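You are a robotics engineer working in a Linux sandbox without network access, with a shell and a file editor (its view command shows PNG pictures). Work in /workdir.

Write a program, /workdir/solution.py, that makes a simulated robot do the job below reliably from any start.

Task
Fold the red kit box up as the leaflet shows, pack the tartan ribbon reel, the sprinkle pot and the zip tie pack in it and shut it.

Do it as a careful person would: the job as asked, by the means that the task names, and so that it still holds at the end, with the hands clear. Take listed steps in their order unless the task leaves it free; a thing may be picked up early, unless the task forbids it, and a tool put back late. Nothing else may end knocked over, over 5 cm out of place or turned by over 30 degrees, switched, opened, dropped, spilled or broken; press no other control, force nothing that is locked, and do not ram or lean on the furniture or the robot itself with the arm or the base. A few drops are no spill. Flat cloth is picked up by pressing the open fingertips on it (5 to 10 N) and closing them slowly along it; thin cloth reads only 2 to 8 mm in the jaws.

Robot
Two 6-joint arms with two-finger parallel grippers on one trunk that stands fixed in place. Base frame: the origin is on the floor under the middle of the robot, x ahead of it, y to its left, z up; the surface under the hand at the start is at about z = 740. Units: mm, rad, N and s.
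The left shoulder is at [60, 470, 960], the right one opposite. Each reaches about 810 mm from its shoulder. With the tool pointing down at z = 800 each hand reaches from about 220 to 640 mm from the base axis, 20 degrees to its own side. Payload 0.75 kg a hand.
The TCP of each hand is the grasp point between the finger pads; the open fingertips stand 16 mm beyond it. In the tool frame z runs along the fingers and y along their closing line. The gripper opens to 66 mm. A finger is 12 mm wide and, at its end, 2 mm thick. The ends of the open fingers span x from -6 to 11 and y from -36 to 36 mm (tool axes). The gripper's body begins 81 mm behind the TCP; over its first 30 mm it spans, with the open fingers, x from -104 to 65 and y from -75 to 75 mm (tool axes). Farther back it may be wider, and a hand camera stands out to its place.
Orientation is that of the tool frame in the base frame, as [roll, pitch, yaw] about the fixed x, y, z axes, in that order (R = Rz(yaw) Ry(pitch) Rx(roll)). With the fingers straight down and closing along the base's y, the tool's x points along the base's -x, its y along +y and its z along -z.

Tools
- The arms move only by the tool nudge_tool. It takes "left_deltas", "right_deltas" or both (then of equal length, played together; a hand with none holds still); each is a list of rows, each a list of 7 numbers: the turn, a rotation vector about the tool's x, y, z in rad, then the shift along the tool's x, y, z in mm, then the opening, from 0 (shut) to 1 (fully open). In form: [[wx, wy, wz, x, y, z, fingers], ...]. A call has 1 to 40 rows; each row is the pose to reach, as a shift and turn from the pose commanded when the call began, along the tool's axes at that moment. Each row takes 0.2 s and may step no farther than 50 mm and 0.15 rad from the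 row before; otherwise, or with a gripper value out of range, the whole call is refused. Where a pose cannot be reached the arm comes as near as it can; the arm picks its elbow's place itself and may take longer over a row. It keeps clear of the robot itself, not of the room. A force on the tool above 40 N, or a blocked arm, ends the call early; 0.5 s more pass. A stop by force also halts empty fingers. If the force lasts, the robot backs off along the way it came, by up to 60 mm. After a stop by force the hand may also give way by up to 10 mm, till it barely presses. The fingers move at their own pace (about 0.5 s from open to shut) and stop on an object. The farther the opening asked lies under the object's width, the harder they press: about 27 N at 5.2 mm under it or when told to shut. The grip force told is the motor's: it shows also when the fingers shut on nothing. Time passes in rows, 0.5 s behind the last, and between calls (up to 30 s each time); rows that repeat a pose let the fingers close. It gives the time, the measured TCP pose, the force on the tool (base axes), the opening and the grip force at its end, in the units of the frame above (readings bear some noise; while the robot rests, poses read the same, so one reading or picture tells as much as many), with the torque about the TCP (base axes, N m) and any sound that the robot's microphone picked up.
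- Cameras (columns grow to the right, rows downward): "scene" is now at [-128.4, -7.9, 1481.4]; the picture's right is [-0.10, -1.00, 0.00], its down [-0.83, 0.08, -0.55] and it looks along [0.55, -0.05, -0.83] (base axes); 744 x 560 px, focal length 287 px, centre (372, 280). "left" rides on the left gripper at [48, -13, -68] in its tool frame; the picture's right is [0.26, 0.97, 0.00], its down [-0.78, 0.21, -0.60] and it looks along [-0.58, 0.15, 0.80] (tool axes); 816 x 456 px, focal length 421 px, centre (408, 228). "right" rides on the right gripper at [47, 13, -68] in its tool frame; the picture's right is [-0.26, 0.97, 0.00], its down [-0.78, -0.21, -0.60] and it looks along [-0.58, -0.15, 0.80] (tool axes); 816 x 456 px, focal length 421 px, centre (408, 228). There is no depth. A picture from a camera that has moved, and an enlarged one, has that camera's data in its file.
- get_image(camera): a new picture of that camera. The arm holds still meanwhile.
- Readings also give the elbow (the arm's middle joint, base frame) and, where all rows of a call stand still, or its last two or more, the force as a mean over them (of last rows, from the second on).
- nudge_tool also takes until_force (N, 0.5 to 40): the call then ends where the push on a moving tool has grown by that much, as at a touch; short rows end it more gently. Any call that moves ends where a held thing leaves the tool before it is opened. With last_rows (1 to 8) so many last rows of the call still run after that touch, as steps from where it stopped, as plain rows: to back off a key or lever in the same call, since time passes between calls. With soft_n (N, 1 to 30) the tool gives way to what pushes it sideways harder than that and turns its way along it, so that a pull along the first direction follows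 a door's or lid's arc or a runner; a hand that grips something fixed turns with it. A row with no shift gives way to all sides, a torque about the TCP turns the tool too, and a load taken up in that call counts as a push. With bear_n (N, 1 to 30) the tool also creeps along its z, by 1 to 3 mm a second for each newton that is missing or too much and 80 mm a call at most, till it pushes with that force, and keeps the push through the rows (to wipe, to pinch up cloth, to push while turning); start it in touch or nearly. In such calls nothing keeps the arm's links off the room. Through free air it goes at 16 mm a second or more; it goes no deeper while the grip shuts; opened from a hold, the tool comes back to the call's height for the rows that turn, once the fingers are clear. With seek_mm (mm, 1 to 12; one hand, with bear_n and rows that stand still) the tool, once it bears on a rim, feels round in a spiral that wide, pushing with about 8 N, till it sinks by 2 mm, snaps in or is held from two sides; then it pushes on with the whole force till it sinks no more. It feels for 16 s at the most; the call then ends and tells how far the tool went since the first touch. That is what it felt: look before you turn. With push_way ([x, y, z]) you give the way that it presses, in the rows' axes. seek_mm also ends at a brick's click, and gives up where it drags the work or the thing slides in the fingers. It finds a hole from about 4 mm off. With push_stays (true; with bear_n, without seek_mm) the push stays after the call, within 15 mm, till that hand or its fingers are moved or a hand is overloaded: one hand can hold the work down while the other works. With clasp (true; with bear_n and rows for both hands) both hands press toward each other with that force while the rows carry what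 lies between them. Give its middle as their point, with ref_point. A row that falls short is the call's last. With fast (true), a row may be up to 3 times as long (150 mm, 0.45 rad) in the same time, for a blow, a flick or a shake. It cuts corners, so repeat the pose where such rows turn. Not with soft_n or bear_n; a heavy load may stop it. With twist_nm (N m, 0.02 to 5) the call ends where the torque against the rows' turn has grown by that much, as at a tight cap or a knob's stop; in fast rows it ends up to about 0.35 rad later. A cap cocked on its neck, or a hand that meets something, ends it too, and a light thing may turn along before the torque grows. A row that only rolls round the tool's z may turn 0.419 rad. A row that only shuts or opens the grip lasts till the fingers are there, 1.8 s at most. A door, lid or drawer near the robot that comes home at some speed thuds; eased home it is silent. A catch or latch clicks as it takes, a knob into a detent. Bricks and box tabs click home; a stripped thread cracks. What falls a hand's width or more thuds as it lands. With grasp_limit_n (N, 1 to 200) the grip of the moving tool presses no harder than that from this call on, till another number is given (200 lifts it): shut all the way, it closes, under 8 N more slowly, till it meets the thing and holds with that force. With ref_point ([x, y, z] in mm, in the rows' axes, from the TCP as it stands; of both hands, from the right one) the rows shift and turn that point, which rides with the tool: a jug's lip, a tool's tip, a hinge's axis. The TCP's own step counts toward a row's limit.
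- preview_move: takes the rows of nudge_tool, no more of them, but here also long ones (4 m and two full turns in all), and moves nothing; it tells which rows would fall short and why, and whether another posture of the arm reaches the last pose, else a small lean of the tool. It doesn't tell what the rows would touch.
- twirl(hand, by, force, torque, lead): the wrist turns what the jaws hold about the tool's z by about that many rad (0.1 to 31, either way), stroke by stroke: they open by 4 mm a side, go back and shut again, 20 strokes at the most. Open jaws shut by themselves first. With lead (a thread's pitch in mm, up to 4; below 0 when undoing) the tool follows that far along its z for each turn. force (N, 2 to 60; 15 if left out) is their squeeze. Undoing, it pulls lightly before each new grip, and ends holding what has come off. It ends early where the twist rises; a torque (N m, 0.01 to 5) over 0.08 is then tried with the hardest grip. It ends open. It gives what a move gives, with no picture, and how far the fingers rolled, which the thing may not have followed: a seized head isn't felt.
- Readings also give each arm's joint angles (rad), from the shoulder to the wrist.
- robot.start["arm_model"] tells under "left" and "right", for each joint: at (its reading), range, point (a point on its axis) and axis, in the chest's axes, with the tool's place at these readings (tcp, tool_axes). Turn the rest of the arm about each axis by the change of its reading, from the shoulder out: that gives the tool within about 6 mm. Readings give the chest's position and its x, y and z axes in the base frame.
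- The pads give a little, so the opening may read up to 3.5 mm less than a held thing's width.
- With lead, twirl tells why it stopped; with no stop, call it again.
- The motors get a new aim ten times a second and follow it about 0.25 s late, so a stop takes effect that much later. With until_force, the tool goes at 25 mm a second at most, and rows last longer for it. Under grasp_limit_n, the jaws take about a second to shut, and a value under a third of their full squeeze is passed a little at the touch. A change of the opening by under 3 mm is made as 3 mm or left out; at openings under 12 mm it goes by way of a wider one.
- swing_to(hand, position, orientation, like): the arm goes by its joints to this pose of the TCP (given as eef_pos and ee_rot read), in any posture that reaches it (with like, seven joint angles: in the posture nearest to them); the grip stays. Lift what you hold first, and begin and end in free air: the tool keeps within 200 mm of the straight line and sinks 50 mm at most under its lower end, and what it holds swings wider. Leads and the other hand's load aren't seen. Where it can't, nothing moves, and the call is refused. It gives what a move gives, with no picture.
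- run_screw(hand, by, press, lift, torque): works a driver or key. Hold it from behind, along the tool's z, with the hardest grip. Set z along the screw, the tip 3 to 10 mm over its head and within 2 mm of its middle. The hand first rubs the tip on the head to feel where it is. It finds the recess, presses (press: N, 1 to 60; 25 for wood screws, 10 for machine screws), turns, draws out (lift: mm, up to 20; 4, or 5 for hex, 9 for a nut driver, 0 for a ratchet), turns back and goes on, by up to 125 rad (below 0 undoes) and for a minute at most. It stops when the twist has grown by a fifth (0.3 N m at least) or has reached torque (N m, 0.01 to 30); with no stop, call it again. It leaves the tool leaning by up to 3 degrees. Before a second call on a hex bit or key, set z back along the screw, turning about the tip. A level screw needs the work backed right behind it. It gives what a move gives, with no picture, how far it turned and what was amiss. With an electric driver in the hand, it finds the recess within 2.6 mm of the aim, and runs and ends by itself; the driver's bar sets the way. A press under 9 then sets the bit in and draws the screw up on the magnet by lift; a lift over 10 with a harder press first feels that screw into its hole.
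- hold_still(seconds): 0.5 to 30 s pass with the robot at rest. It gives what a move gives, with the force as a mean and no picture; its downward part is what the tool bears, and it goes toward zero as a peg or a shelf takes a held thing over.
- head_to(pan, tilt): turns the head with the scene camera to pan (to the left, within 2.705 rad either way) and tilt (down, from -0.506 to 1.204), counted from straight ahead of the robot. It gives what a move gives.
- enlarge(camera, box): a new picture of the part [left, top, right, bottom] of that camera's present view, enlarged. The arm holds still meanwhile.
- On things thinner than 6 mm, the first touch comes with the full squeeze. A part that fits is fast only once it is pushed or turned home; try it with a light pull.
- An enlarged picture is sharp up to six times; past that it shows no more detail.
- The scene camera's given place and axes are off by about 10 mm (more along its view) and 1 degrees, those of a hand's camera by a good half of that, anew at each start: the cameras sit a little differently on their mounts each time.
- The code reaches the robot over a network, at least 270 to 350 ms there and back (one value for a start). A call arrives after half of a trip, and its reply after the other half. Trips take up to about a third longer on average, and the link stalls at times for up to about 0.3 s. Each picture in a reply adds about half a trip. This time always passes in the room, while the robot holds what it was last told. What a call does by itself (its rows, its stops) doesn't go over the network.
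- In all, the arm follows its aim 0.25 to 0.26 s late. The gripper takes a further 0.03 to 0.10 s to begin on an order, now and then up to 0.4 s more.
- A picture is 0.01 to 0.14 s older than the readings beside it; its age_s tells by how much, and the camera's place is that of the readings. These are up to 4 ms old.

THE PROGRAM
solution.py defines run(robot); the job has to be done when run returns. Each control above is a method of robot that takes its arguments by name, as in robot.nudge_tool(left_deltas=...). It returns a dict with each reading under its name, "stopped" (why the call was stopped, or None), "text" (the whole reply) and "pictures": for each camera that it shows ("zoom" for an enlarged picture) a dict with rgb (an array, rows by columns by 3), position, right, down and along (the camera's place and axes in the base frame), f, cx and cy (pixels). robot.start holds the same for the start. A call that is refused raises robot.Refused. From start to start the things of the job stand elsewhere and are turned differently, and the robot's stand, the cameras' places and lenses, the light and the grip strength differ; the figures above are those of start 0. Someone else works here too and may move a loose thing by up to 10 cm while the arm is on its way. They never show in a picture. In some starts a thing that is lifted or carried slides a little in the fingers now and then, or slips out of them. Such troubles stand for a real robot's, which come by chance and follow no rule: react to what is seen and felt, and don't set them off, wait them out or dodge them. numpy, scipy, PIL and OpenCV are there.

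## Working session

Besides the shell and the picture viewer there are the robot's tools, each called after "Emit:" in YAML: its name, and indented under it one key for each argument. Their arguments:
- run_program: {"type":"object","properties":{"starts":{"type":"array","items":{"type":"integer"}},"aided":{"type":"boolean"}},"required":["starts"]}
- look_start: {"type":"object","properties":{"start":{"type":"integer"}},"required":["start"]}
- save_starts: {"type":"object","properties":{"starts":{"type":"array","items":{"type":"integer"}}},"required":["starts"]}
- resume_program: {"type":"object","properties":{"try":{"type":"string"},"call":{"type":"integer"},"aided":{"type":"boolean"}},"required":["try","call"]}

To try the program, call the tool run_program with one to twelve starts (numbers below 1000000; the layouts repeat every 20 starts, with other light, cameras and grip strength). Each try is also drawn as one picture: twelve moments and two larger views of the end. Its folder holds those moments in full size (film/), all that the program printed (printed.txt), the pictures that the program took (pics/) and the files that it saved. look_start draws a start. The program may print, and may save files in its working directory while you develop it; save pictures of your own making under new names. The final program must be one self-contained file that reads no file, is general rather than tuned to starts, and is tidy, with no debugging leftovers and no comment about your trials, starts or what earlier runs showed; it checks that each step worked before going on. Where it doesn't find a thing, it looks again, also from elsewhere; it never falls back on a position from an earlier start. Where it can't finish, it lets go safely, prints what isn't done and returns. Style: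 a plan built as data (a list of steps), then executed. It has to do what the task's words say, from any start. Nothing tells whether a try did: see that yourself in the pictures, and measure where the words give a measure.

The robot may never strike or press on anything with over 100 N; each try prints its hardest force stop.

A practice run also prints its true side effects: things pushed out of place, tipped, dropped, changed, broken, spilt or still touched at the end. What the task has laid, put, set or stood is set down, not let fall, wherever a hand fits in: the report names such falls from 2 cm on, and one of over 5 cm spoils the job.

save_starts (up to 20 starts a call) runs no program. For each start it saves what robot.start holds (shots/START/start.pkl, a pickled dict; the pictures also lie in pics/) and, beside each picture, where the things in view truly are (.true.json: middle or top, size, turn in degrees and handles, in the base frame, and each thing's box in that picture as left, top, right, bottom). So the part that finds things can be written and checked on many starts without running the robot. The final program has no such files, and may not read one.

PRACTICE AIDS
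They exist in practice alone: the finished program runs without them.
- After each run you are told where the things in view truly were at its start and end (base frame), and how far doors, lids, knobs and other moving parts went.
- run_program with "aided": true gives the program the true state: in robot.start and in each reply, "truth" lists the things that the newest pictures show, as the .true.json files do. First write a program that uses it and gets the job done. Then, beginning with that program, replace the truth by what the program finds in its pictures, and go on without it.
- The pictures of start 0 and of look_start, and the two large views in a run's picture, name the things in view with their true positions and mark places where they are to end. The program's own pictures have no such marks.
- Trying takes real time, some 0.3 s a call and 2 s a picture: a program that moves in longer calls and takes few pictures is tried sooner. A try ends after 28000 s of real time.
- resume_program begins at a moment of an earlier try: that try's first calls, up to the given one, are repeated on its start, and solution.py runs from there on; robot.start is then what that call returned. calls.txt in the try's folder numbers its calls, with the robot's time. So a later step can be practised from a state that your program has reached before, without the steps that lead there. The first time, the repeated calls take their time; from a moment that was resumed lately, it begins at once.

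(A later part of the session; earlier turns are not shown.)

View /workdir/pics/m.png

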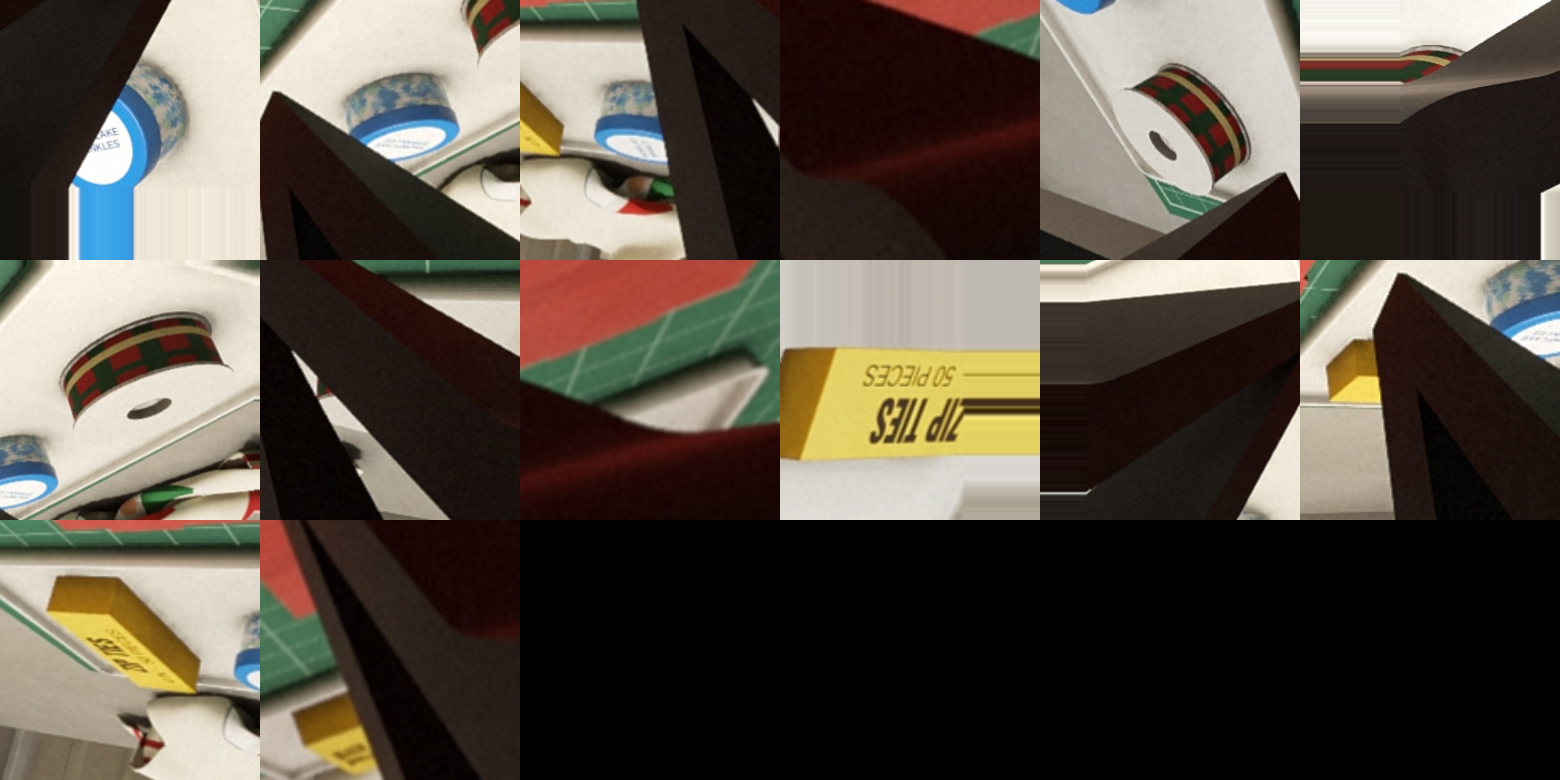

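```bash
cd /workdir && wc -l src/*.py && cat mk.sh
```

```text
  132 src/a_base.py
  119 src/b_arm.py
  113 src/c_box.py
  216 src/d_sight.py
   32 src/e_table.py
  183 src/f_rig.py
  356 src/g_plan.py
  173 src/h_calib.py
  253 src/i_walls.py
  172 src/j_lid.py
    3 src/k_items.py
   81 src/z_run.py
 1833 total
#!/bin/bash
# mk.sh final | mk.sh dev [STOP text] [state.pkl] [extra.py]
cd /workdir
python3 - "$@" <<'PY'
import sys,glob,base64
a=sys.argv[1:]+['']*4
s='\n\n'.join(open(f).read().rstrip('\n')+'\n' for f in sorted(glob.glob('src/[a-z]_*.py')))
if a[0]=='dev':
    s+="\nSTOP=%r\nSTATE=%r\n"%(a[1],base64.b64encode(open(a[2],'rb').read()).decode() if a[2] else '')+open('dev/harness.py').read()+(open(a[3]).read() if a[3] else '')
open('solution.py','w').write(s)
PY
python3 -c "import solution" && wc -l solution.py
```

```bash
cd /workdir && cat src/a_base.py src/b_arm.py src/c_box.py
```

```text
"""Folds the red kit box as its leaflet shows, packs the three trims in it and shuts it.

The box is followed in the scene camera as a jointed model, and the flat blank serves as
the target on which cameras and arms are calibrated. One hand holds the box down while
the other folds. Card springs back, so each crease is bent past its angle and then looked
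at again. PLAN, at the end of the file, lists the steps.

Lengths are in mm and forces in N; creases and leans are in degrees, joints in rad.
"""
import re
from collections import namedtuple
from functools import partial
from itertools import product

import cv2
import numpy as np
from scipy.optimize import least_squares
from scipy.spatial.transform import Rotation

TABLE = 740.0
X, Y, UP = np.eye(3)
NOTHING = np.zeros(3)
DOWN = np.diag([-1.0, 1.0, -1.0])


class Stuck(Exception):
    """A step cannot go on the way it was planned."""


# ---------------------------------------------------------------------------- geometry

def sin(degrees):
    return np.sin(np.radians(degrees))


def cos(degrees):
    return np.cos(np.radians(degrees))


def tan(degrees):
    return np.tan(np.radians(degrees))


def norm(v):
    return np.linalg.norm(v, axis=-1)


def unit(v):
    v = np.asarray(v, float)
    return v / (norm(v)[..., None] + 1e-12)


def cross(a, b):
    return np.array([a[1] * b[2] - a[2] * b[1], a[2] * b[0] - a[0] * b[2],
                     a[0] * b[1] - a[1] * b[0]])


def spin(axis, angle):
    """Rotation about a unit axis by an angle in rad."""
    x, y, z = axis
    K = np.array([[0, -z, y], [z, 0, -x], [-y, x, 0]])
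    return np.eye(3) + np.sin(angle) * K + (1 - np.cos(angle)) * K @ K


def turn(axis, degrees):
    return spin(axis, np.radians(degrees))


def rotvec(R):
    return Rotation.from_matrix(R).as_rotvec()


def frame(z, y):
    """Orientation with the given z axis and a y axis as near as can be to the given one."""
    z = unit(z)
    y = unit(y - z * (z @ y))
    return np.array([cross(y, z), y, z]).T


def pose(R, p):
    T = np.eye(4)
    T[:3, :3], T[:3, 3] = R, p
    return T


def on_table(x, y, yaw):
    return pose(turn(UP, yaw), (x, y, TABLE))


def heading(T):
    return np.degrees(np.arctan2(T[1, 0], T[0, 0]))


def twist(x):
    """Pose from a rotation vector and a shift."""
    return pose(spin(unit(x[:3]), norm(x[:3])), x[3:6])


def inv(T):
    return pose(T[:3, :3].T, -T[:3, :3].T @ T[:3, 3])


def apply(T, points):
    return np.asarray(points, float) @ T[:3, :3].T + T[:3, 3]


def shifted(T, by):
    return pose(T[:3, :3], T[:3, 3] + by)


def between(A, B, t):
    step = twist(np.r_[rotvec(A[:3, :3].T @ B[:3, :3]) * t, NOTHING])
    return shifted(A @ step, (B[:3, 3] - A[:3, 3]) * t)


def count_steps(A, B, length, angle):
    """How many steps of at most this length and angle (rad) lead from pose A to pose B."""
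    need = max(norm(B[:3, 3] - A[:3, 3]) / length, norm(rotvec(A[:3, :3].T @ B[:3, :3])) / angle)
    return max(1, int(np.ceil(need - 1e-6)))


def line(A, B, length, angle):
    n = count_steps(A, B, length, angle)
    return [between(A, B, k / n) for k in range(1, n + 1)]


def block_distance(points, low, high):
    """Signed distance of points from an axis-aligned block."""
    d = np.maximum(np.asarray(low) - points, points - np.asarray(high))
    return norm(np.maximum(d, 0)) + np.minimum(d.max(-1), 0)


# ---------------------------------------------------------------------------- the arms

SIGN = {'left': -1.0, 'right': 1.0}
OTHER = {'left': 'right', 'right': 'left'}
SHOULDER = {hand: np.array([60, -470 * s, 960.0]) for hand, s in SIGN.items()}
JOINT_LOW = np.array([-3.054, -1.815, 0.035, -3.054, -1.832, -3.054])
JOINT_HIGH = np.array([3.054, 1.221, 3.106, 3.054, 2.199, 3.054])
FLANGE = np.array([[0, 0, 1.0], [0, 1, 0], [-1, 0, 0]])
UPPER_ARM, CRANK, FOREARM, HAND = np.hypot(60, 300), np.arctan2(60, 300), 300.0, 200.0
FULL_GAP = 66.0
TIP_Z, TIP_X = 15.6, (-2.84, 7.06)

# How the soft joints fall short: sag per N m of weight, friction band, stiffness in N m/rad.
SAG = np.array([0, 2.85, 1.5, 9, 5, 0]) * 1e-3
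BAND = np.array([3, 12.5, 8, 3, 5, 3.3]) * 1e-3
BAND_PER_LOAD = np.array([0, 1, 0, 0, 0, 0]) * 1e-3
STIFFNESS = np.array([150, 265, 227, 100, 150, 30.0])


def linkage(hand, q):
    """The tool's pose, and a point on each joint's axis and that axis."""
    s, shoulder = SIGN[hand], SHOULDER[hand]
    R0 = spin(UP, s * q[0])
    elbow = shoulder + R0 @ spin(Y, q[1]) @ (60, 0, 300)
    R2 = R0 @ spin(Y, q[1] + q[2] - np.pi / 2)
    wrist = elbow + FOREARM * R2[:, 0]
    R3 = R2 @ spin(X, s * q[3])
    R5 = R3 @ spin(Y, q[4]) @ spin(X, s * q[5])
    points = np.array([shoulder, shoulder, elbow, wrist, wrist, wrist])
    axes = np.array([s * UP, R0[:, 1], R0[:, 1], s * R2[:, 0], R3[:, 1], s * R5[:, 0]])
    return pose(R5 @ FLANGE, wrist + HAND * R5[:, 0]), points, axes


def fk(hand, q):
    return linkage(hand, q)[0]


def ik(hand, T, near=None):
    """Joint angles (elbow up) for a tool pose, or None where it is out of reach."""
    s, d = SIGN[hand], T[:3, 3] - HAND * T[:3, 2] - SHOULDER[hand]
    out, far = np.hypot(d[0], d[1]), norm(d)
    if far > UPPER_ARM + FOREARM - 1:
        return None
    spread = np.clip((UPPER_ARM ** 2 + far ** 2 - FOREARM ** 2) / (2 * UPPER_ARM * far), -1, 1)
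    upper = np.pi / 2 - np.arctan2(d[2], out) - np.arccos(spread)
    fore = np.arctan2(UPPER_ARM * np.cos(upper) - d[2], out - UPPER_ARM * np.sin(upper))
    swing = np.arctan2(d[1], d[0])
    M = (spin(UP, swing) @ spin(Y, fore)).T @ T[:3, :3] @ FLANGE.T
    rolls = s * np.arctan2((M[1, 0], M[0, 1]), (-M[2, 0], M[0, 2]))
    q = np.array([s * swing, upper - CRANK, fore - upper + CRANK + np.pi / 2,
                  rolls[0], np.arccos(np.clip(M[0, 0], -1, 1)), rolls[1]])
    if near is None:
        return q
    flipped = q * (1, 1, 1, 1, -1, 1) - np.pi * np.sign(q) * (0, 0, 0, 1, 0, 1)
    return min(q, flipped, key=lambda option: np.abs(option - near).sum())


def margin(q):
    """How far a posture keeps from the joints' limits."""
    return -1 if q is None else min((q - JOINT_LOW).min(), (JOINT_HIGH - q).min())


def tip(gap=0, side=0):
    """A fingertip (side 1 or -1), or the point between the two, in the tool frame."""
    return np.array([np.mean(TIP_X), side * gap / 2, TIP_Z])


def jacobian(hand, q):
    T, points, axes = linkage(hand, q)
    return np.r_[np.cross(axes, apply(T, tip()) - points).T / 1000, axes.T]


def weight_torques(hand, q):
    T, points, axes = linkage(hand, q)
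    torques = np.zeros(6)
    for kg, middle, joints in ((0.9, points[2], 2), (0.55, points[3], 4),
                               (0.9, apply(T, (-8, 0, -110)), 6)):
        levers = (np.cross(UP, middle - points) * axes).sum(1)
        torques[:joints] += 9.81e-3 * kg * levers[:joints]
    return torques


def hand_outline(hand):
    """Points on the hand's surface in the tool frame, and how each moves as the jaws open."""
    fingers = [(x, side * y, TIP_Z - d, side / 2) for d in (0, 10, 22, 36, 50, 66, 86)
               for side in (1, -1) for x in (TIP_X[0] - .365 * min(d, 70), TIP_X[1] + .194 * d)
               for y in (.1 * d, 1.75 + .46 * min(d, 62))]
    rail = product((-25, 25), np.linspace(-75, 75, 7), (-76, -102), [0])
    camera = [(x, 13 * SIGN[hand] + y, z, 0) for x, z in ((38, -62), (65, -82), (60, -110))
              for y in (-22, 22)]
    motor = product((-104, -65), (-30, 30), (-90, -135), [0])
    return np.array([*fingers, *rail, *camera, *motor], float)


HAND_OUTLINE = {hand: hand_outline(hand) for hand in SIGN}


def hand_points(hand, gap):
    """The hand's outline at an opening; the first 24 points lie near the fingertips."""
    return HAND_OUTLINE[hand][:, :3] + HAND_OUTLINE[hand][:, 3:] * gap * Y


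def arm_spheres(hand, q, gap):
    """Spheres (x, y, z, radius) that stand in for the hand and the forearm."""
    T, points, _ = linkage(hand, q)
    spheres = [(0, side * (gap / 2 + y), z, r) for side in (1, -1)
               for y, z, r in ((2, 8, 8), (7, -12, 14), (13, -35, 21), (17, -60, 27))]
    spheres += [(0, y, -88, 28) for y in (-55, -28, 0, 28, 55)]
    spheres += [(48, 13 * SIGN[hand], -84, 30), (-48, 0, -112, 32), (-80, 0, -112, 32),
                (0, 0, -125, 42), (0, 0, -165, 42), (0, 0, -205, 48)]
    spheres = np.array(spheres, float)
    forearm = points[3] + np.outer((.15, .35, .55, .75, 1), points[2] - points[3])
    return np.r_[np.c_[apply(T, spheres[:, :3]), spheres[:, 3]], np.c_[forearm, [45] * 5]]


def sphere_gap(A, B):
    return (norm(A[:, None, :3] - B[None, :, :3]) - A[:, None, 3] - B[None, :, 3]).min()


# ---------------------------------------------------------------------------- the box
# The box frame has its origin under the middle of the base, y toward the lid and x toward
# the right side. Panels are given as they lie in the flat blank; 0 degrees is flat.

CARD = 3.0
Panel = namedtuple('Panel', 'parent hinge way outline')


def box_panels():
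    def across(parent, y, way, half):
        return Panel(parent, (0, y, CARD / 2), way * Y, half + [(-a, b) for a, b in half[::-1]])

    panels = {
        'base': across(None, 0, 0, [(96.4, -101.7), (96.4, 101.7)]),
        'front wall': across('base', -101.7, -1, [(97.5, -152.6), (97.5, -101.7)]),
        'wall top': across('front wall', -152.6, -1, [(93, -159.5), (93, -152.6)]),
        'inner wall': across('wall top', -159.5, -1, [
            (35, -207.5), (37, -210.5), (69, -210.5), (71, -207.5), (90.3, -207.5), (93, -159.5)]),
        'back wall': across('base', 101.7, 1, [(96, 101.7), (96, 152.7)]),
        'lid': across('back wall', 152.7, 1, [(92, 152.7), (92, 346)]),
        'flap': across('lid', 346, 1, [(86.5, 346), (75.5, 389)])}
    for side, s in (('right', 1), ('left', -1)):
        for name, parent, hinge, way, outline in (
                ('side', 'base', (96.4, 0), s * X,
                 [(96.4, -98.3), (146.6, -98.3), (146.6, 98.3), (96.4, 98.3)]),
                ('front ear', f'{side} side', (121, -98.3), -Y,
                 [(99.4, -157.3), (134.5, -157.3), (144.3, -138), (144.3, -98.3), (99.4, -98.3)]),
                ('back ear', f'{side} side', (121, 98.3), Y,
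                 [(99.4, 98.3), (144.5, 98.3), (144.5, 137), (135, 156.3), (99.4, 156.3)]),
                ('wing', 'lid', (92, 250), s * X,
                 [(92, 158.5), (100, 160), (109, 166), (117.5, 176), (126, 189.5), (134.5, 206),
                  (134.5, 322.5), (92, 338.5)])):
            panels[f'{side} {name}'] = Panel(parent, (s * hinge[0], hinge[1], CARD / 2), way,
                                             [(s * x, y) for x, y in outline][::s])
    return panels


PANELS = box_panels()
NAMES = list(PANELS)
HINGES = NAMES[1:]
FLAT = dict.fromkeys(HINGES, 0.0)
CORNERS = {name: np.c_[p.outline, np.zeros(len(p.outline))] for name, p in PANELS.items()}
ROLL = ('front wall', 'wall top', 'inner wall')
BACK = ('back wall', 'lid', 'flap')
WINGS = ('right wing', 'left wing')


def carries(hinge, name):
    """Whether a panel moves with a hinge."""
    return name == hinge or name is not None and carries(hinge, PANELS[name].parent)


def family(hinge):
    return [name for name in NAMES if carries(hinge, name)]


CARRIED = np.array([[carries(hinge, name) for hinge in HINGES] for name in NAMES])


def place(name, angles):
    """Pose of a panel in the box frame; creases that are not given lie flat."""
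    return np.eye(4) if name == 'base' else place(PANELS[name].parent, angles) @ bend(name, angles)


def bend(name, angles):
    panel = PANELS[name]
    R = turn(cross(panel.way, UP), angles.get(name, 0))
    return pose(R, panel.hinge - R @ panel.hinge)


def places(angles):
    """Poses of all panels, in the order of NAMES."""
    found = {'base': np.eye(4)}
    for name in HINGES:
        found[name] = found[PANELS[name].parent] @ bend(name, angles)
    return np.array(list(found.values()))


def rim_samples(spacing):
    """Points along every outline: panel, point, direction, and whether the edge is a cut."""
    rows = []
    for k, name in enumerate(NAMES):
        creases = [p for n, p in PANELS.items() if name in (n, p.parent) and p.parent]
        for a, b in zip(CORNERS[name], np.roll(CORNERS[name], -1, 0)):
            cut = not any(abs((a - p.hinge) @ p.way) + abs((b - p.hinge) @ p.way) < 1
                          for p in creases)
            n = int(norm(b - a) / spacing + .3)
            rows += [(k, a + (b - a) * (i + .5) / n, unit(b - a), cut) for i in range(n)]
    return [np.array(column) for column in zip(*rows)]


def hull_planes():
    """For each panel, lines (a, b, c) that all have a x + b y + c < 0 inside it."""
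    planes = np.tile([0, 0, -1.0], (len(NAMES), 8, 1))
    for k, name in enumerate(NAMES):
        hull = cv2.convexHull(np.float32(PANELS[name].outline))[:, 0]
        out = unit((np.roll(hull, -1, 0) - hull)[:, ::-1] * (1, -1))
        planes[k, :len(hull)] = np.c_[out, -(out * hull).sum(1)]
    return planes


HULLS = hull_planes()


OUTLINE = rim_samples(18.0)


def box_points(B, angles):
    """Points along all edges of the box when it stands at B."""
    F = (B @ places(angles))[OUTLINE[0]]
    return np.einsum('nij,nj->ni', F[:, :3, :3], OUTLINE[1]) + F[:, :3, 3]
```

```bash
cd /workdir && cat src/d_sight.py src/e_table.py src/f_rig.py
```

```text
# ---------------------------------------------------------------------------- seeing the box

RIMS = rim_samples(5.0)
BORDERS = {name: np.linspace(c, np.roll(c, -1, 0), 10, axis=1).reshape(-1, 3)
           for name, c in CORNERS.items()}
Edges = namedtuple('Edges', 'panel point pixel normal tan mask')
Fit = namedtuple('Fit', 'camera angles seen share score')


def camera_pose(picture):
    axes = np.array([picture['right'], picture['down'], picture['along']]).T
    return pose(axes, picture['position'])


def sample(image, pixels):
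    at = (pixels - 0.5).astype(np.float32)
    return cv2.remap(image, at[..., 0], at[..., 1], cv2.INTER_LINEAR,
                     borderMode=cv2.BORDER_REPLICATE)


def disc(size):
    return cv2.getStructuringElement(cv2.MORPH_ELLIPSE, (size, size))


def peaks(strength, good, reach):
    """For each row, the offset from its middle of the best good peak, and whether it has one."""
    offsets = np.arange(strength.shape[1]) - strength.shape[1] // 2
    merit = np.where(good, strength / (1 + (2 * offsets / reach) ** 2), 0)[:, 1:-1]
    merit *= (strength[:, 1:-1] >= strength[:, :-2]) & (strength[:, 1:-1] >= strength[:, 2:])
    rows, k = np.arange(len(merit)), merit.argmax(1) + 1
    a, b, c = (strength[rows, k + d] for d in (-1, 0, 1))
    return offsets[k] + np.clip((a - c) / np.minimum(a - 2 * b + c, -1e-6) / 2, -1, 1), \
        merit[rows, k - 1] > 0


class View:
    """A picture, with how red each pixel is and where the robot's dark parts hide the scene."""

    def __init__(self, picture, black=0):
        self.f, self.centre = picture['f'], np.array([picture['cx'], picture['cy']])
        self.camera = camera_pose(picture)
        self.rgb = cv2.GaussianBlur(picture['rgb'].astype(np.float32), (0, 0), 0.7)
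        self.size = np.array(self.rgb.shape[1::-1])
        red, green, _ = cv2.split(self.rgb)
        self.chroma = red - green
        self.red = np.minimum(self.chroma / (red + green + 20), 0.42)
        dark = self.rgb.max(2) < np.where((self.red < 0.24) & (self.red > -0.1), 80, black)
        dark = cv2.morphologyEx(np.uint8(dark), cv2.MORPH_OPEN, disc(7))
        self.hidden = np.float32(cv2.dilate(dark, disc(9)))
        self.card = np.clip((self.red - 0.26) / 0.08, -1, 1) * (1 - self.hidden)

    def project(self, camera, points):
        d = (points - camera[:3, 3]) @ camera[:3, :3]
        return self.centre + self.f * d[..., :2] / np.maximum(d[..., 2:], 1)

    def cast(self, camera, pixels, z):
        """Where the rays through pixels meet the level z."""
        d = (np.asarray(pixels, float) - self.centre) / self.f @ camera[:3, :2].T + camera[:3, 2]
        return camera[:3, 3] + d * (z - camera[2, 3]) / d[..., 2:]

    def inside(self, pixels, border=3):
        return ((pixels > border) & (pixels < self.size - border)).all(-1)

    def edges(self, camera, angles):
        """Where the box, seen from this pose in its frame, shows red against something else."""
        F, eye = places(angles), camera[:3, 3]
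        eyes = np.einsum('kji,kj->ki', F[:, :3, :3], eye - F[:, :3, 3])
        face = np.where(eyes[:, 2] > CARD / 2, CARD, 0)
        mask = np.zeros(self.size[::-1], np.uint8)
        for name, T, z in zip(NAMES, F, face):
            border = apply(T, BORDERS[name] + z * UP)
            border = border[(border - eye) @ camera[:3, 2] > 10]
            if len(border):
                cv2.fillPoly(mask, [np.int32((self.project(camera, border) - 0.5) * 8)], 1, shift=3)

        k, point, way, cut = RIMS
        out = np.cross(way, UP)
        near, far = point + face[k, None] * UP, point + (CARD - face[k, None]) * UP
        local = np.array([near, far, near + way, near + out])
        world = np.einsum('nij,mnj->mni', F[k, :3, :3], local) + F[k, :3, 3]
        at, behind, ahead, beside = self.project(camera, world)
        rays = (world[0] - eye) @ F[:, :3, :3]
        hit = (CARD / 2 - eyes[:, 2:]) / (rays[..., 2] + 1e-9)
        spots = eyes[:, None, :2] + hit[..., None] * rays[..., :2]
        within = (spots @ HULLS[:, :, :2].transpose(0, 2, 1) + HULLS[:, None, :, 2] < 1).all(2)
        within &= (hit > 0) & (hit < 1 - 2 / norm(world[0] - eye))
        within[k, np.arange(len(k))] = False
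        seen = ~within.any(0) & self.inside(at) & ((world[0] - eye) @ camera[:3, 2] > 30)

        normal = unit((ahead - at)[:, ::-1] * (1, -1))
        band = cut & (((eyes[k] - near) * out).sum(1) > 0)
        normal *= np.sign(((beside - at + band[:, None] * (behind - at)) * normal).sum(1))[:, None]
        width = band * ((behind - at) * normal).sum(1)
        band &= (width > 1.2) & ((world[3] - world[0])[:, 2] > 0.45)
        blurred = np.where(band | (width <= 0), 0, 1.5 / np.maximum(width, 2.5))[:, None]
        near, at = near + blurred * (far - near), at + blurred * (behind - at)

        def covered(pixels):
            column, row = np.clip(pixels, 0, self.size - 1).astype(int).T
            return mask[row, column] > 0

        first = seen & covered(at - 2.5 * normal) & (band | ~covered(at + 2.5 * normal))
        second = seen & band & covered(behind + 2.5 * normal)
        return Edges(np.r_[k[first], k[second]], np.r_[near[first], far[second]],
                     np.r_[at[first], behind[second]], np.r_[normal[first], -normal[second]],
                     np.r_[band[first], band[second]], mask)

    def profiles(self, edges, reach):
        """Across each edge: how sharply red falls off, where that can be card, and if in sight."""
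        offsets = np.arange(-reach - 3, reach + 3.5)
        pixels = edges.pixel[:, None] + offsets[:, None] * edges.normal[:, None]
        red, hidden = sample(self.red, pixels), sample(self.hidden, pixels)[:, 2:-2] > 0.5
        hidden |= ~self.inside(pixels[:, 2:-2])
        level = np.where(edges.tan[:, None], red, sample(self.chroma, pixels))
        fall, inner = level[:, 1:-3] - level[:, 3:-1], level[:, :-4]
        outer = np.minimum(level[:, 3:-1], level[:, 4:]) / np.where(edges.tan, .72, .55)[:, None]
        good = (red[:, :-4] > 0.28) & (fall > inner / 8) & (outer < inner) & ~hidden
        return fall, good, ~hidden[:, reach + 1]

    def match(self, edges, reach):
        """The edges that have a partner in the picture, moved to the partner's pixel."""
        if not len(edges.panel):
            return edges
        offset, found = peaks(*self.profiles(edges, reach)[:2], reach)
        edges = edges._replace(pixel=edges.pixel + offset[:, None] * edges.normal)
        return Edges(*(column[found] for column in edges[:-1]), edges.mask)

    def judge(self, camera, angles, reach=2):
        """How well a guess explains the picture, and the share of its edges that are there."""
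        edges = self.edges(camera, angles)
        if not len(edges.panel):
            return -np.inf, 0
        _, good, shown = self.profiles(edges, reach)
        found = (good[:, 1:-1].any(1) & shown).sum()
        area = cv2.mean(self.card, edges.mask)[0] * cv2.countNonZero(edges.mask)
        scale = self.f / norm(camera[:3, 3])
        return found - 0.45 * shown.sum() + area / (60 * scale ** 2), found / max(shown.sum(), 40)

    def refine(self, camera, angles, slack, hinge_slack, reaches):
        """Fits the camera's pose in the box frame and the creases to the picture's edges.

        slack says how far the box may turn (rad) and shift, hinge_slack how far a crease may.
        """
        prior = np.r_[slack, np.radians(np.ones(len(HINGES)) * hinge_slack) + 1e-6]
        total, doubt, angles = np.zeros(len(prior)), prior, dict(angles)
        for reach in reaches:
            found = self.match(self.edges(camera, angles), reach)
            if len(found.panel) < 12:
                break
            F = places(angles)
            P = np.einsum('nij,nj->ni', F[found.panel, :3, :3], found.point) + F[found.panel, :3, 3]
            d = (P - camera[:3, 3]) @ camera[:3, :3]
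            slope = np.c_[found.normal, -(found.normal * d[:, :2]).sum(1) / d[:, 2]]
            slope = self.f * slope / d[:, 2:] @ camera[:3, :3].T
            J = [np.cross(P, slope), slope]
            for j, name in enumerate(HINGES):
                lever = P - apply(F[j + 1], PANELS[name].hinge)
                axis = F[j + 1, :3, :3] @ cross(PANELS[name].way, UP)
                J.append((np.cross(lever, slope) @ axis * CARRIED[found.panel, j])[:, None])
            J = np.hstack(J) * prior
            error = ((found.pixel - self.project(camera, P)) * found.normal).sum(1)
            step = np.zeros(len(prior))
            for width in np.geomspace(reach, max(reach / 5, 0.7), 6):
                weighted = J.T / (1 + ((error - J @ step) / width) ** 2) ** 2 / (2 * width) ** 2
                covariance = np.linalg.inv(weighted @ J + np.eye(len(prior)))
                step = covariance @ (weighted @ error - total)
            total, doubt = total + step, np.sqrt(np.diag(covariance)) * prior
            camera = inv(twist(step[:6] * prior[:6])) @ camera
            for name, change in zip(HINGES, np.degrees(step[6:] * prior[6:])):
                angles[name] += change
        score, share = self.judge(camera, angles)
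        edges = self.edges(camera, angles)
        support = CARRIED[self.match(edges, 2).panel].sum(0) / (CARRIED[edges.panel].sum(0) + 4)
        seen = {name for name, d, s in zip(HINGES, np.degrees(doubt[6:]), support)
                if d < 3 and s > 0.35}
        return Fit(camera, angles, seen, share, score)


SLIDING = np.array([.001, .001, .05, 12, 12, .3])
PLAN_X, PLAN_Y = np.mgrid[40:860:5.0, -880:640:5.0]


def plan_view(view, image):
    """An image laid out on the table's plane, on the grid PLAN_X, PLAN_Y."""
    pixels = view.project(view.camera, np.dstack([PLAN_X, PLAN_Y, np.full_like(PLAN_X, TABLE)]))
    return sample(image, pixels) * view.inside(pixels)


def follow(view, camera, angles, guesses):
    """Fits the box to a view; guesses gives the range in which to look for some creases."""
    slack = np.array([15 if name in guesses else 0.7 for name in HINGES])
    fit = view.refine(camera, angles, SLIDING, 0.7, (24, 12, 6, 3))
    for name, (low, high) in guesses.items():
        step = 1.2 if name in BACK[:2] else 3
        tries = [{**fit.angles, name: a} for a in np.arange(low, high + step, step)]
        best = max(tries, key=lambda guess: view.judge(fit.camera, guess, 3)[0])
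        fit = view.refine(fit.camera, best, SLIDING, slack, (8, 4))
    return view.refine(fit.camera, fit.angles, SLIDING, slack, (6, 3, 3))


def search(view, angles, near, yaws):
    """The likeliest places of the box on the whole table; near is where it last was."""
    seen, found = np.float32(plan_view(view, view.card)), []
    for yaw in yaws:
        B, shape = on_table(*near, yaw), np.zeros((181, 181), np.uint8)
        for name, F in zip(NAMES, places(angles)):
            pixels = view.project(view.camera, apply(B @ F, CORNERS[name]))
            cells = (view.cast(view.camera, pixels, TABLE)[:, :2] - near) / 5 + 90
            cv2.fillPoly(shape, [np.int32(cells[:, ::-1] * 8)], 1, shift=3)
        template = np.float32(shape * 2.0 - cv2.dilate(shape, disc(7)))
        scores = cv2.matchTemplate(np.pad(seen, 90), template, cv2.TM_CCORR)
        cell = np.unravel_index(scores.argmax(), scores.shape)
        found.append((scores[cell], PLAN_X[cell], PLAN_Y[cell], yaw))
    return [on_table(*spot[1:]) for spot in sorted(found, reverse=True)[:3]]


# ---------------------------------------------------------------------------- seeing the table

Block = namedtuple('Block', 'pose low high')
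PLATFORM = Block(np.eye(4), (-400, -700, 765), (176, 700, 833))
LEAFLET = Block(pose(turn(Y, 27 - 90), NOTHING), (0, -210, -70), (297, 210, 0))
TRAY = Block(pose(np.eye(3), (0, 0, 12)), (-140, -80, -12), (140, 80, 0))


def find_bright(view, block, xs, ys):
    """Finds a thing whose face at z = 0 is a bright rectangle; gives it placed, and a merit."""
    low, high = np.array(block.low[:2], float), np.array(block.high[:2], float)
    t = np.linspace(0.08, 0.92, 10)
    rim = np.r_[np.c_[t, 0 * t], np.c_[t, 0 * t + 1], np.c_[0 * t, t], np.c_[0 * t + 1, t]]
    out = np.c_[np.repeat([(0, -1), (0, 1), (-1, 0), (1, 0)], len(t), 0), np.zeros(len(rim))]
    rim = np.c_[low + rim * (high - low), np.zeros(len(rim))]
    light = np.log(view.rgb.min(2) + 10)
    best, spans = None, [np.arange(*xs, 7.0), np.arange(*ys, 7.0), np.arange(-30, 31, 3.0)]
    for width in (6, 3):
        x, y = (grid.ravel() for grid in np.meshgrid(*spans[:2]))
        found = []
        for yaw in spans[2]:
            points = apply(on_table(0, 0, yaw) @ block.pose, [rim - width * out, rim + width * out])
            pixels = view.project(view.camera, points[:, None] + np.c_[x, y, 0 * x][:, None])
            step = np.clip(sample(light, pixels[0]) - sample(light, pixels[1]), -0.05, 0.12) / 0.12
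            step *= np.where(sample(view.hidden, pixels[1]) > 0, 0.3, view.inside(pixels[0]))
            merit = step.mean(1)
            found.append((merit.max(), x[merit.argmax()], y[merit.argmax()], yaw))
        merit, *best = max(found)
        spans = [middle + np.arange(-6, 7) * step for middle, step in zip(best, (1.5, 1.5, 0.5))]
    return block._replace(pose=on_table(*best) @ block.pose), merit


# ---------------------------------------------------------------------------- the robot at work

class Moved(Stuck):
    """The box is not where the step expected it."""


def read_pose(reply, hand):
    R = Rotation.from_euler('xyz', reply[f'{hand}_ee_rot']).as_matrix()
    return pose(R, reply[f'{hand}_eef_pos'])


class Arm:
    """What an arm is aiming at, and what is known of its errors."""

    def __init__(self, hand, start):
        self.hand, self.command = hand, read_pose(start, hand)
        self.q, self.gap, self.push = ik(hand, self.command), FULL_GAP, NOTHING
        self.way, self.trim, self.offsets = np.zeros((3, 6))
        self.tool = np.eye(4)
        self.mount = self.told_mount = inv(self.command) @ camera_pose(start['pictures'][hand])

    def goal(self):
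        return fk(self.hand, self.q + self.offsets) @ self.tool

    def solve(self, T):
        """The joint readings at which the tool is truly at T."""
        q = ik(self.hand, T @ inv(self.tool), self.q + self.offsets)
        if margin(q) < 0.03:
            raise Stuck(f'the {self.hand} hand does not reach')
        return q - self.offsets

    def aim(self, q, push):
        """The pose to command so that the soft joints come to q while the hand pushes."""
        self.way = np.clip(self.way + (q - self.q) / 0.0015, -1, 1)
        self.q, self.push = q, push
        load = weight_torques(self.hand, q)
        friction = self.way * (BAND + BAND_PER_LOAD * np.abs(load))
        spring = jacobian(self.hand, q)[:3].T @ push / STIFFNESS
        return fk(self.hand, q + self.trim - SAG * load + friction + spring)

    def spheres(self):
        return arm_spheres(self.hand, self.q + self.offsets, self.gap)


class Job:
    """The robot, and all that is known of the box and the things around it."""

    def __init__(self, robot):
        self.robot, self.reply = robot, robot.start
        self.arms = {hand: Arm(hand, robot.start) for hand in SIGN}
        self.scene, self.scene_mount = View(robot.start['pictures']['scene']), np.eye(4)
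        self.box, self.angles, self.calibrated = None, dict(FLAT), False
        self.things, self.items = {'platform': PLATFORM}, {}
        self.clicks, self.attempt = 0, 0

    def call(self, name, **arguments):
        try:
            reply = getattr(self.robot, name)(**arguments)
        except self.robot.Refused as refusal:
            raise Stuck(f'{name} was refused: {refusal}')
        self.clicks += sum(text.count('click') for text in re.findall('heard.*', reply['text']))
        if 't' in reply:
            self.reply = reply
        return reply

    def reading(self, hand, name):
        return self.reply[f'{hand}_{name}']

    def joints(self, hand):
        coarse = np.delete(self.reading(hand, 'joint angles'), 2)
        fine = ik(hand, read_pose(self.reply, hand), coarse)
        return coarse if fine is None else fine

    def where(self, hand):
        """Where the tool truly is."""
        arm = self.arms[hand]
        return fk(hand, self.joints(hand) + arm.offsets) @ arm.tool

    def wait(self, seconds):
        self.call('hold_still', seconds=float(seconds))

    def swing(self, hand, T):
        """Moves through free air to an absolute pose, from which all later rows count."""
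        arm = self.arms[hand]
        command = arm.aim(arm.solve(T), NOTHING)
        self.call('swing_to', hand=hand, position=command[:3, 3].tolist(),
                  orientation=Rotation.from_matrix(command[:3, :3]).as_euler('xyz').tolist(),
                  like=np.insert(arm.q, 2, 0).tolist())
        arm.command = command

    def play(self, paths, carrying=False, **options):
        """Takes hands along equally long paths of (true pose, opening, push)."""
        rows = []
        for points in zip(*paths.values()):
            moves = [(self.arms[h], self.arms[h].q, self.arms[h].solve(T), gap, push)
                     for h, (T, gap, push) in zip(paths, points)]
            parts = int(max(np.abs(new - old).max() for _, old, new, *_ in moves) / 0.125) + 1
            for t in np.arange(1, parts + 1) / parts:
                rows.append({arm.hand: (arm.aim(old + (new - old) * t, push), gap)
                             for arm, old, new, gap, push in moves})
            for arm, *_, gap, _ in moves:
                arm.gap = gap
        for _ in range(6):
            rows = self.send(rows, options)
            if rows is None:
                return
            if carrying or len(paths) > 1 or 'left the tool' not in self.reply['text']:
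                break
        for hand in paths:
            self.arms[hand].q, self.arms[hand].push = self.joints(hand), NOTHING
        raise Stuck(f'a move ended early ({self.reply["stopped"] or "out of reach"})')

    def send(self, rows, options):
        """Sends rows of commanded poses in calls of allowed size; gives those left after a stop."""
        while rows:
            last, sent = {hand: self.arms[hand].command for hand in rows[0]}, []
            deltas = {f'{hand}_deltas': [] for hand in last}
            while rows and len(sent) < 40:
                n = max(count_steps(last[h], T, 48, 0.145) for h, (T, _) in rows[0].items())
                sent.append(rows.pop(0) if n == 1 else
                            {h: (between(last[h], T, 1 / n), gap) for h, (T, gap) in rows[0].items()})
                for hand, (T, gap) in sent[-1].items():
                    D, last[hand] = inv(self.arms[hand].command) @ T, T
                    row = np.r_[rotvec(D[:3, :3]), D[:3, 3], np.clip(gap / FULL_GAP, 0, 1)]
                    deltas[f'{hand}_deltas'].append(row.tolist())
            reply = self.call('nudge_tool', **deltas, **options)
            reset = 'is now the measured one' in reply['text']
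            for hand in last:
                self.arms[hand].command = read_pose(reply, hand) if reset else last[hand]
            if reply['stopped'] or 'out of reach' in reply['text']:
                row = re.search(r'in row (\d+)', reply['text'])
                return sent[int(row.group(1)) - 1 if row else 0:] + rows
        return None

    def overview(self):
        self.scene = View(self.call('get_image', camera='scene')['pictures']['scene'])
        self.scene.camera = self.scene.camera @ self.scene_mount
        return self.scene

    def zoom(self, points, border):
        """An enlarged view from the scene camera that takes in the points."""
        pixels, size = self.scene.project(self.scene.camera, points), self.scene.size
        low, high = pixels.min(0) - border, pixels.max(0) + border
        half = np.clip(((high - low) / size).max(), 1 / 6, 1) * size / 2
        middle = np.clip((low + high) / 2, half, size - half)
        box = np.round(np.r_[middle - half, middle + half]).astype(int).tolist()
        view = View(self.call('enlarge', camera='scene', box=box)['pictures']['zoom'])
        view.camera = view.camera @ self.scene_mount
        return view

    def hand_view(self, hand):
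        view = View(self.call('get_image', camera=hand)['pictures'][hand], black=66)
        view.camera = self.where(hand) @ self.arms[hand].mount
        return view

    def look(self, guesses={}):
        """Finds the box and the guessed creases anew; gives the creases that could be seen."""
        states = [{**self.angles, **{name: span[k] for name, span in guesses.items()}}
                  for k in (0, 1)] + [self.angles]
        view = self.zoom(np.concatenate([box_points(self.box, state) for state in states]), 8)
        fit = follow(view, inv(self.box) @ view.camera, self.angles, guesses)
        if fit.share < 0.7:
            fits = [(fit, view)]
            yaws = heading(self.box) + np.arange(-48, 49, 4)
            for B in search(self.overview(), self.angles, self.box[:2, 3], yaws)[:2]:
                view = self.zoom(np.concatenate([box_points(B, state) for state in states]), 12)
                fits.append((follow(view, inv(B) @ view.camera, self.angles, guesses), view))
            fit, view = max(fits, key=lambda pair: pair[0].share)
            if fit.share < 0.55:
                raise Stuck('the box is not to be seen')
        B = view.camera @ inv(fit.camera)
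        self.box = on_table(B[0, 3], B[1, 3], heading(B))
        self.angles.update({name: fit.angles[name] for name in guesses if name in fit.seen})
        return fit.seen

    def check_box(self):
        """Follows a small shift of the box; a large one calls for a new plan."""
        before = self.box
        self.look()
        if count_steps(before, self.box, 14, 0.09) > 1:
            raise Moved('the box has moved')
```

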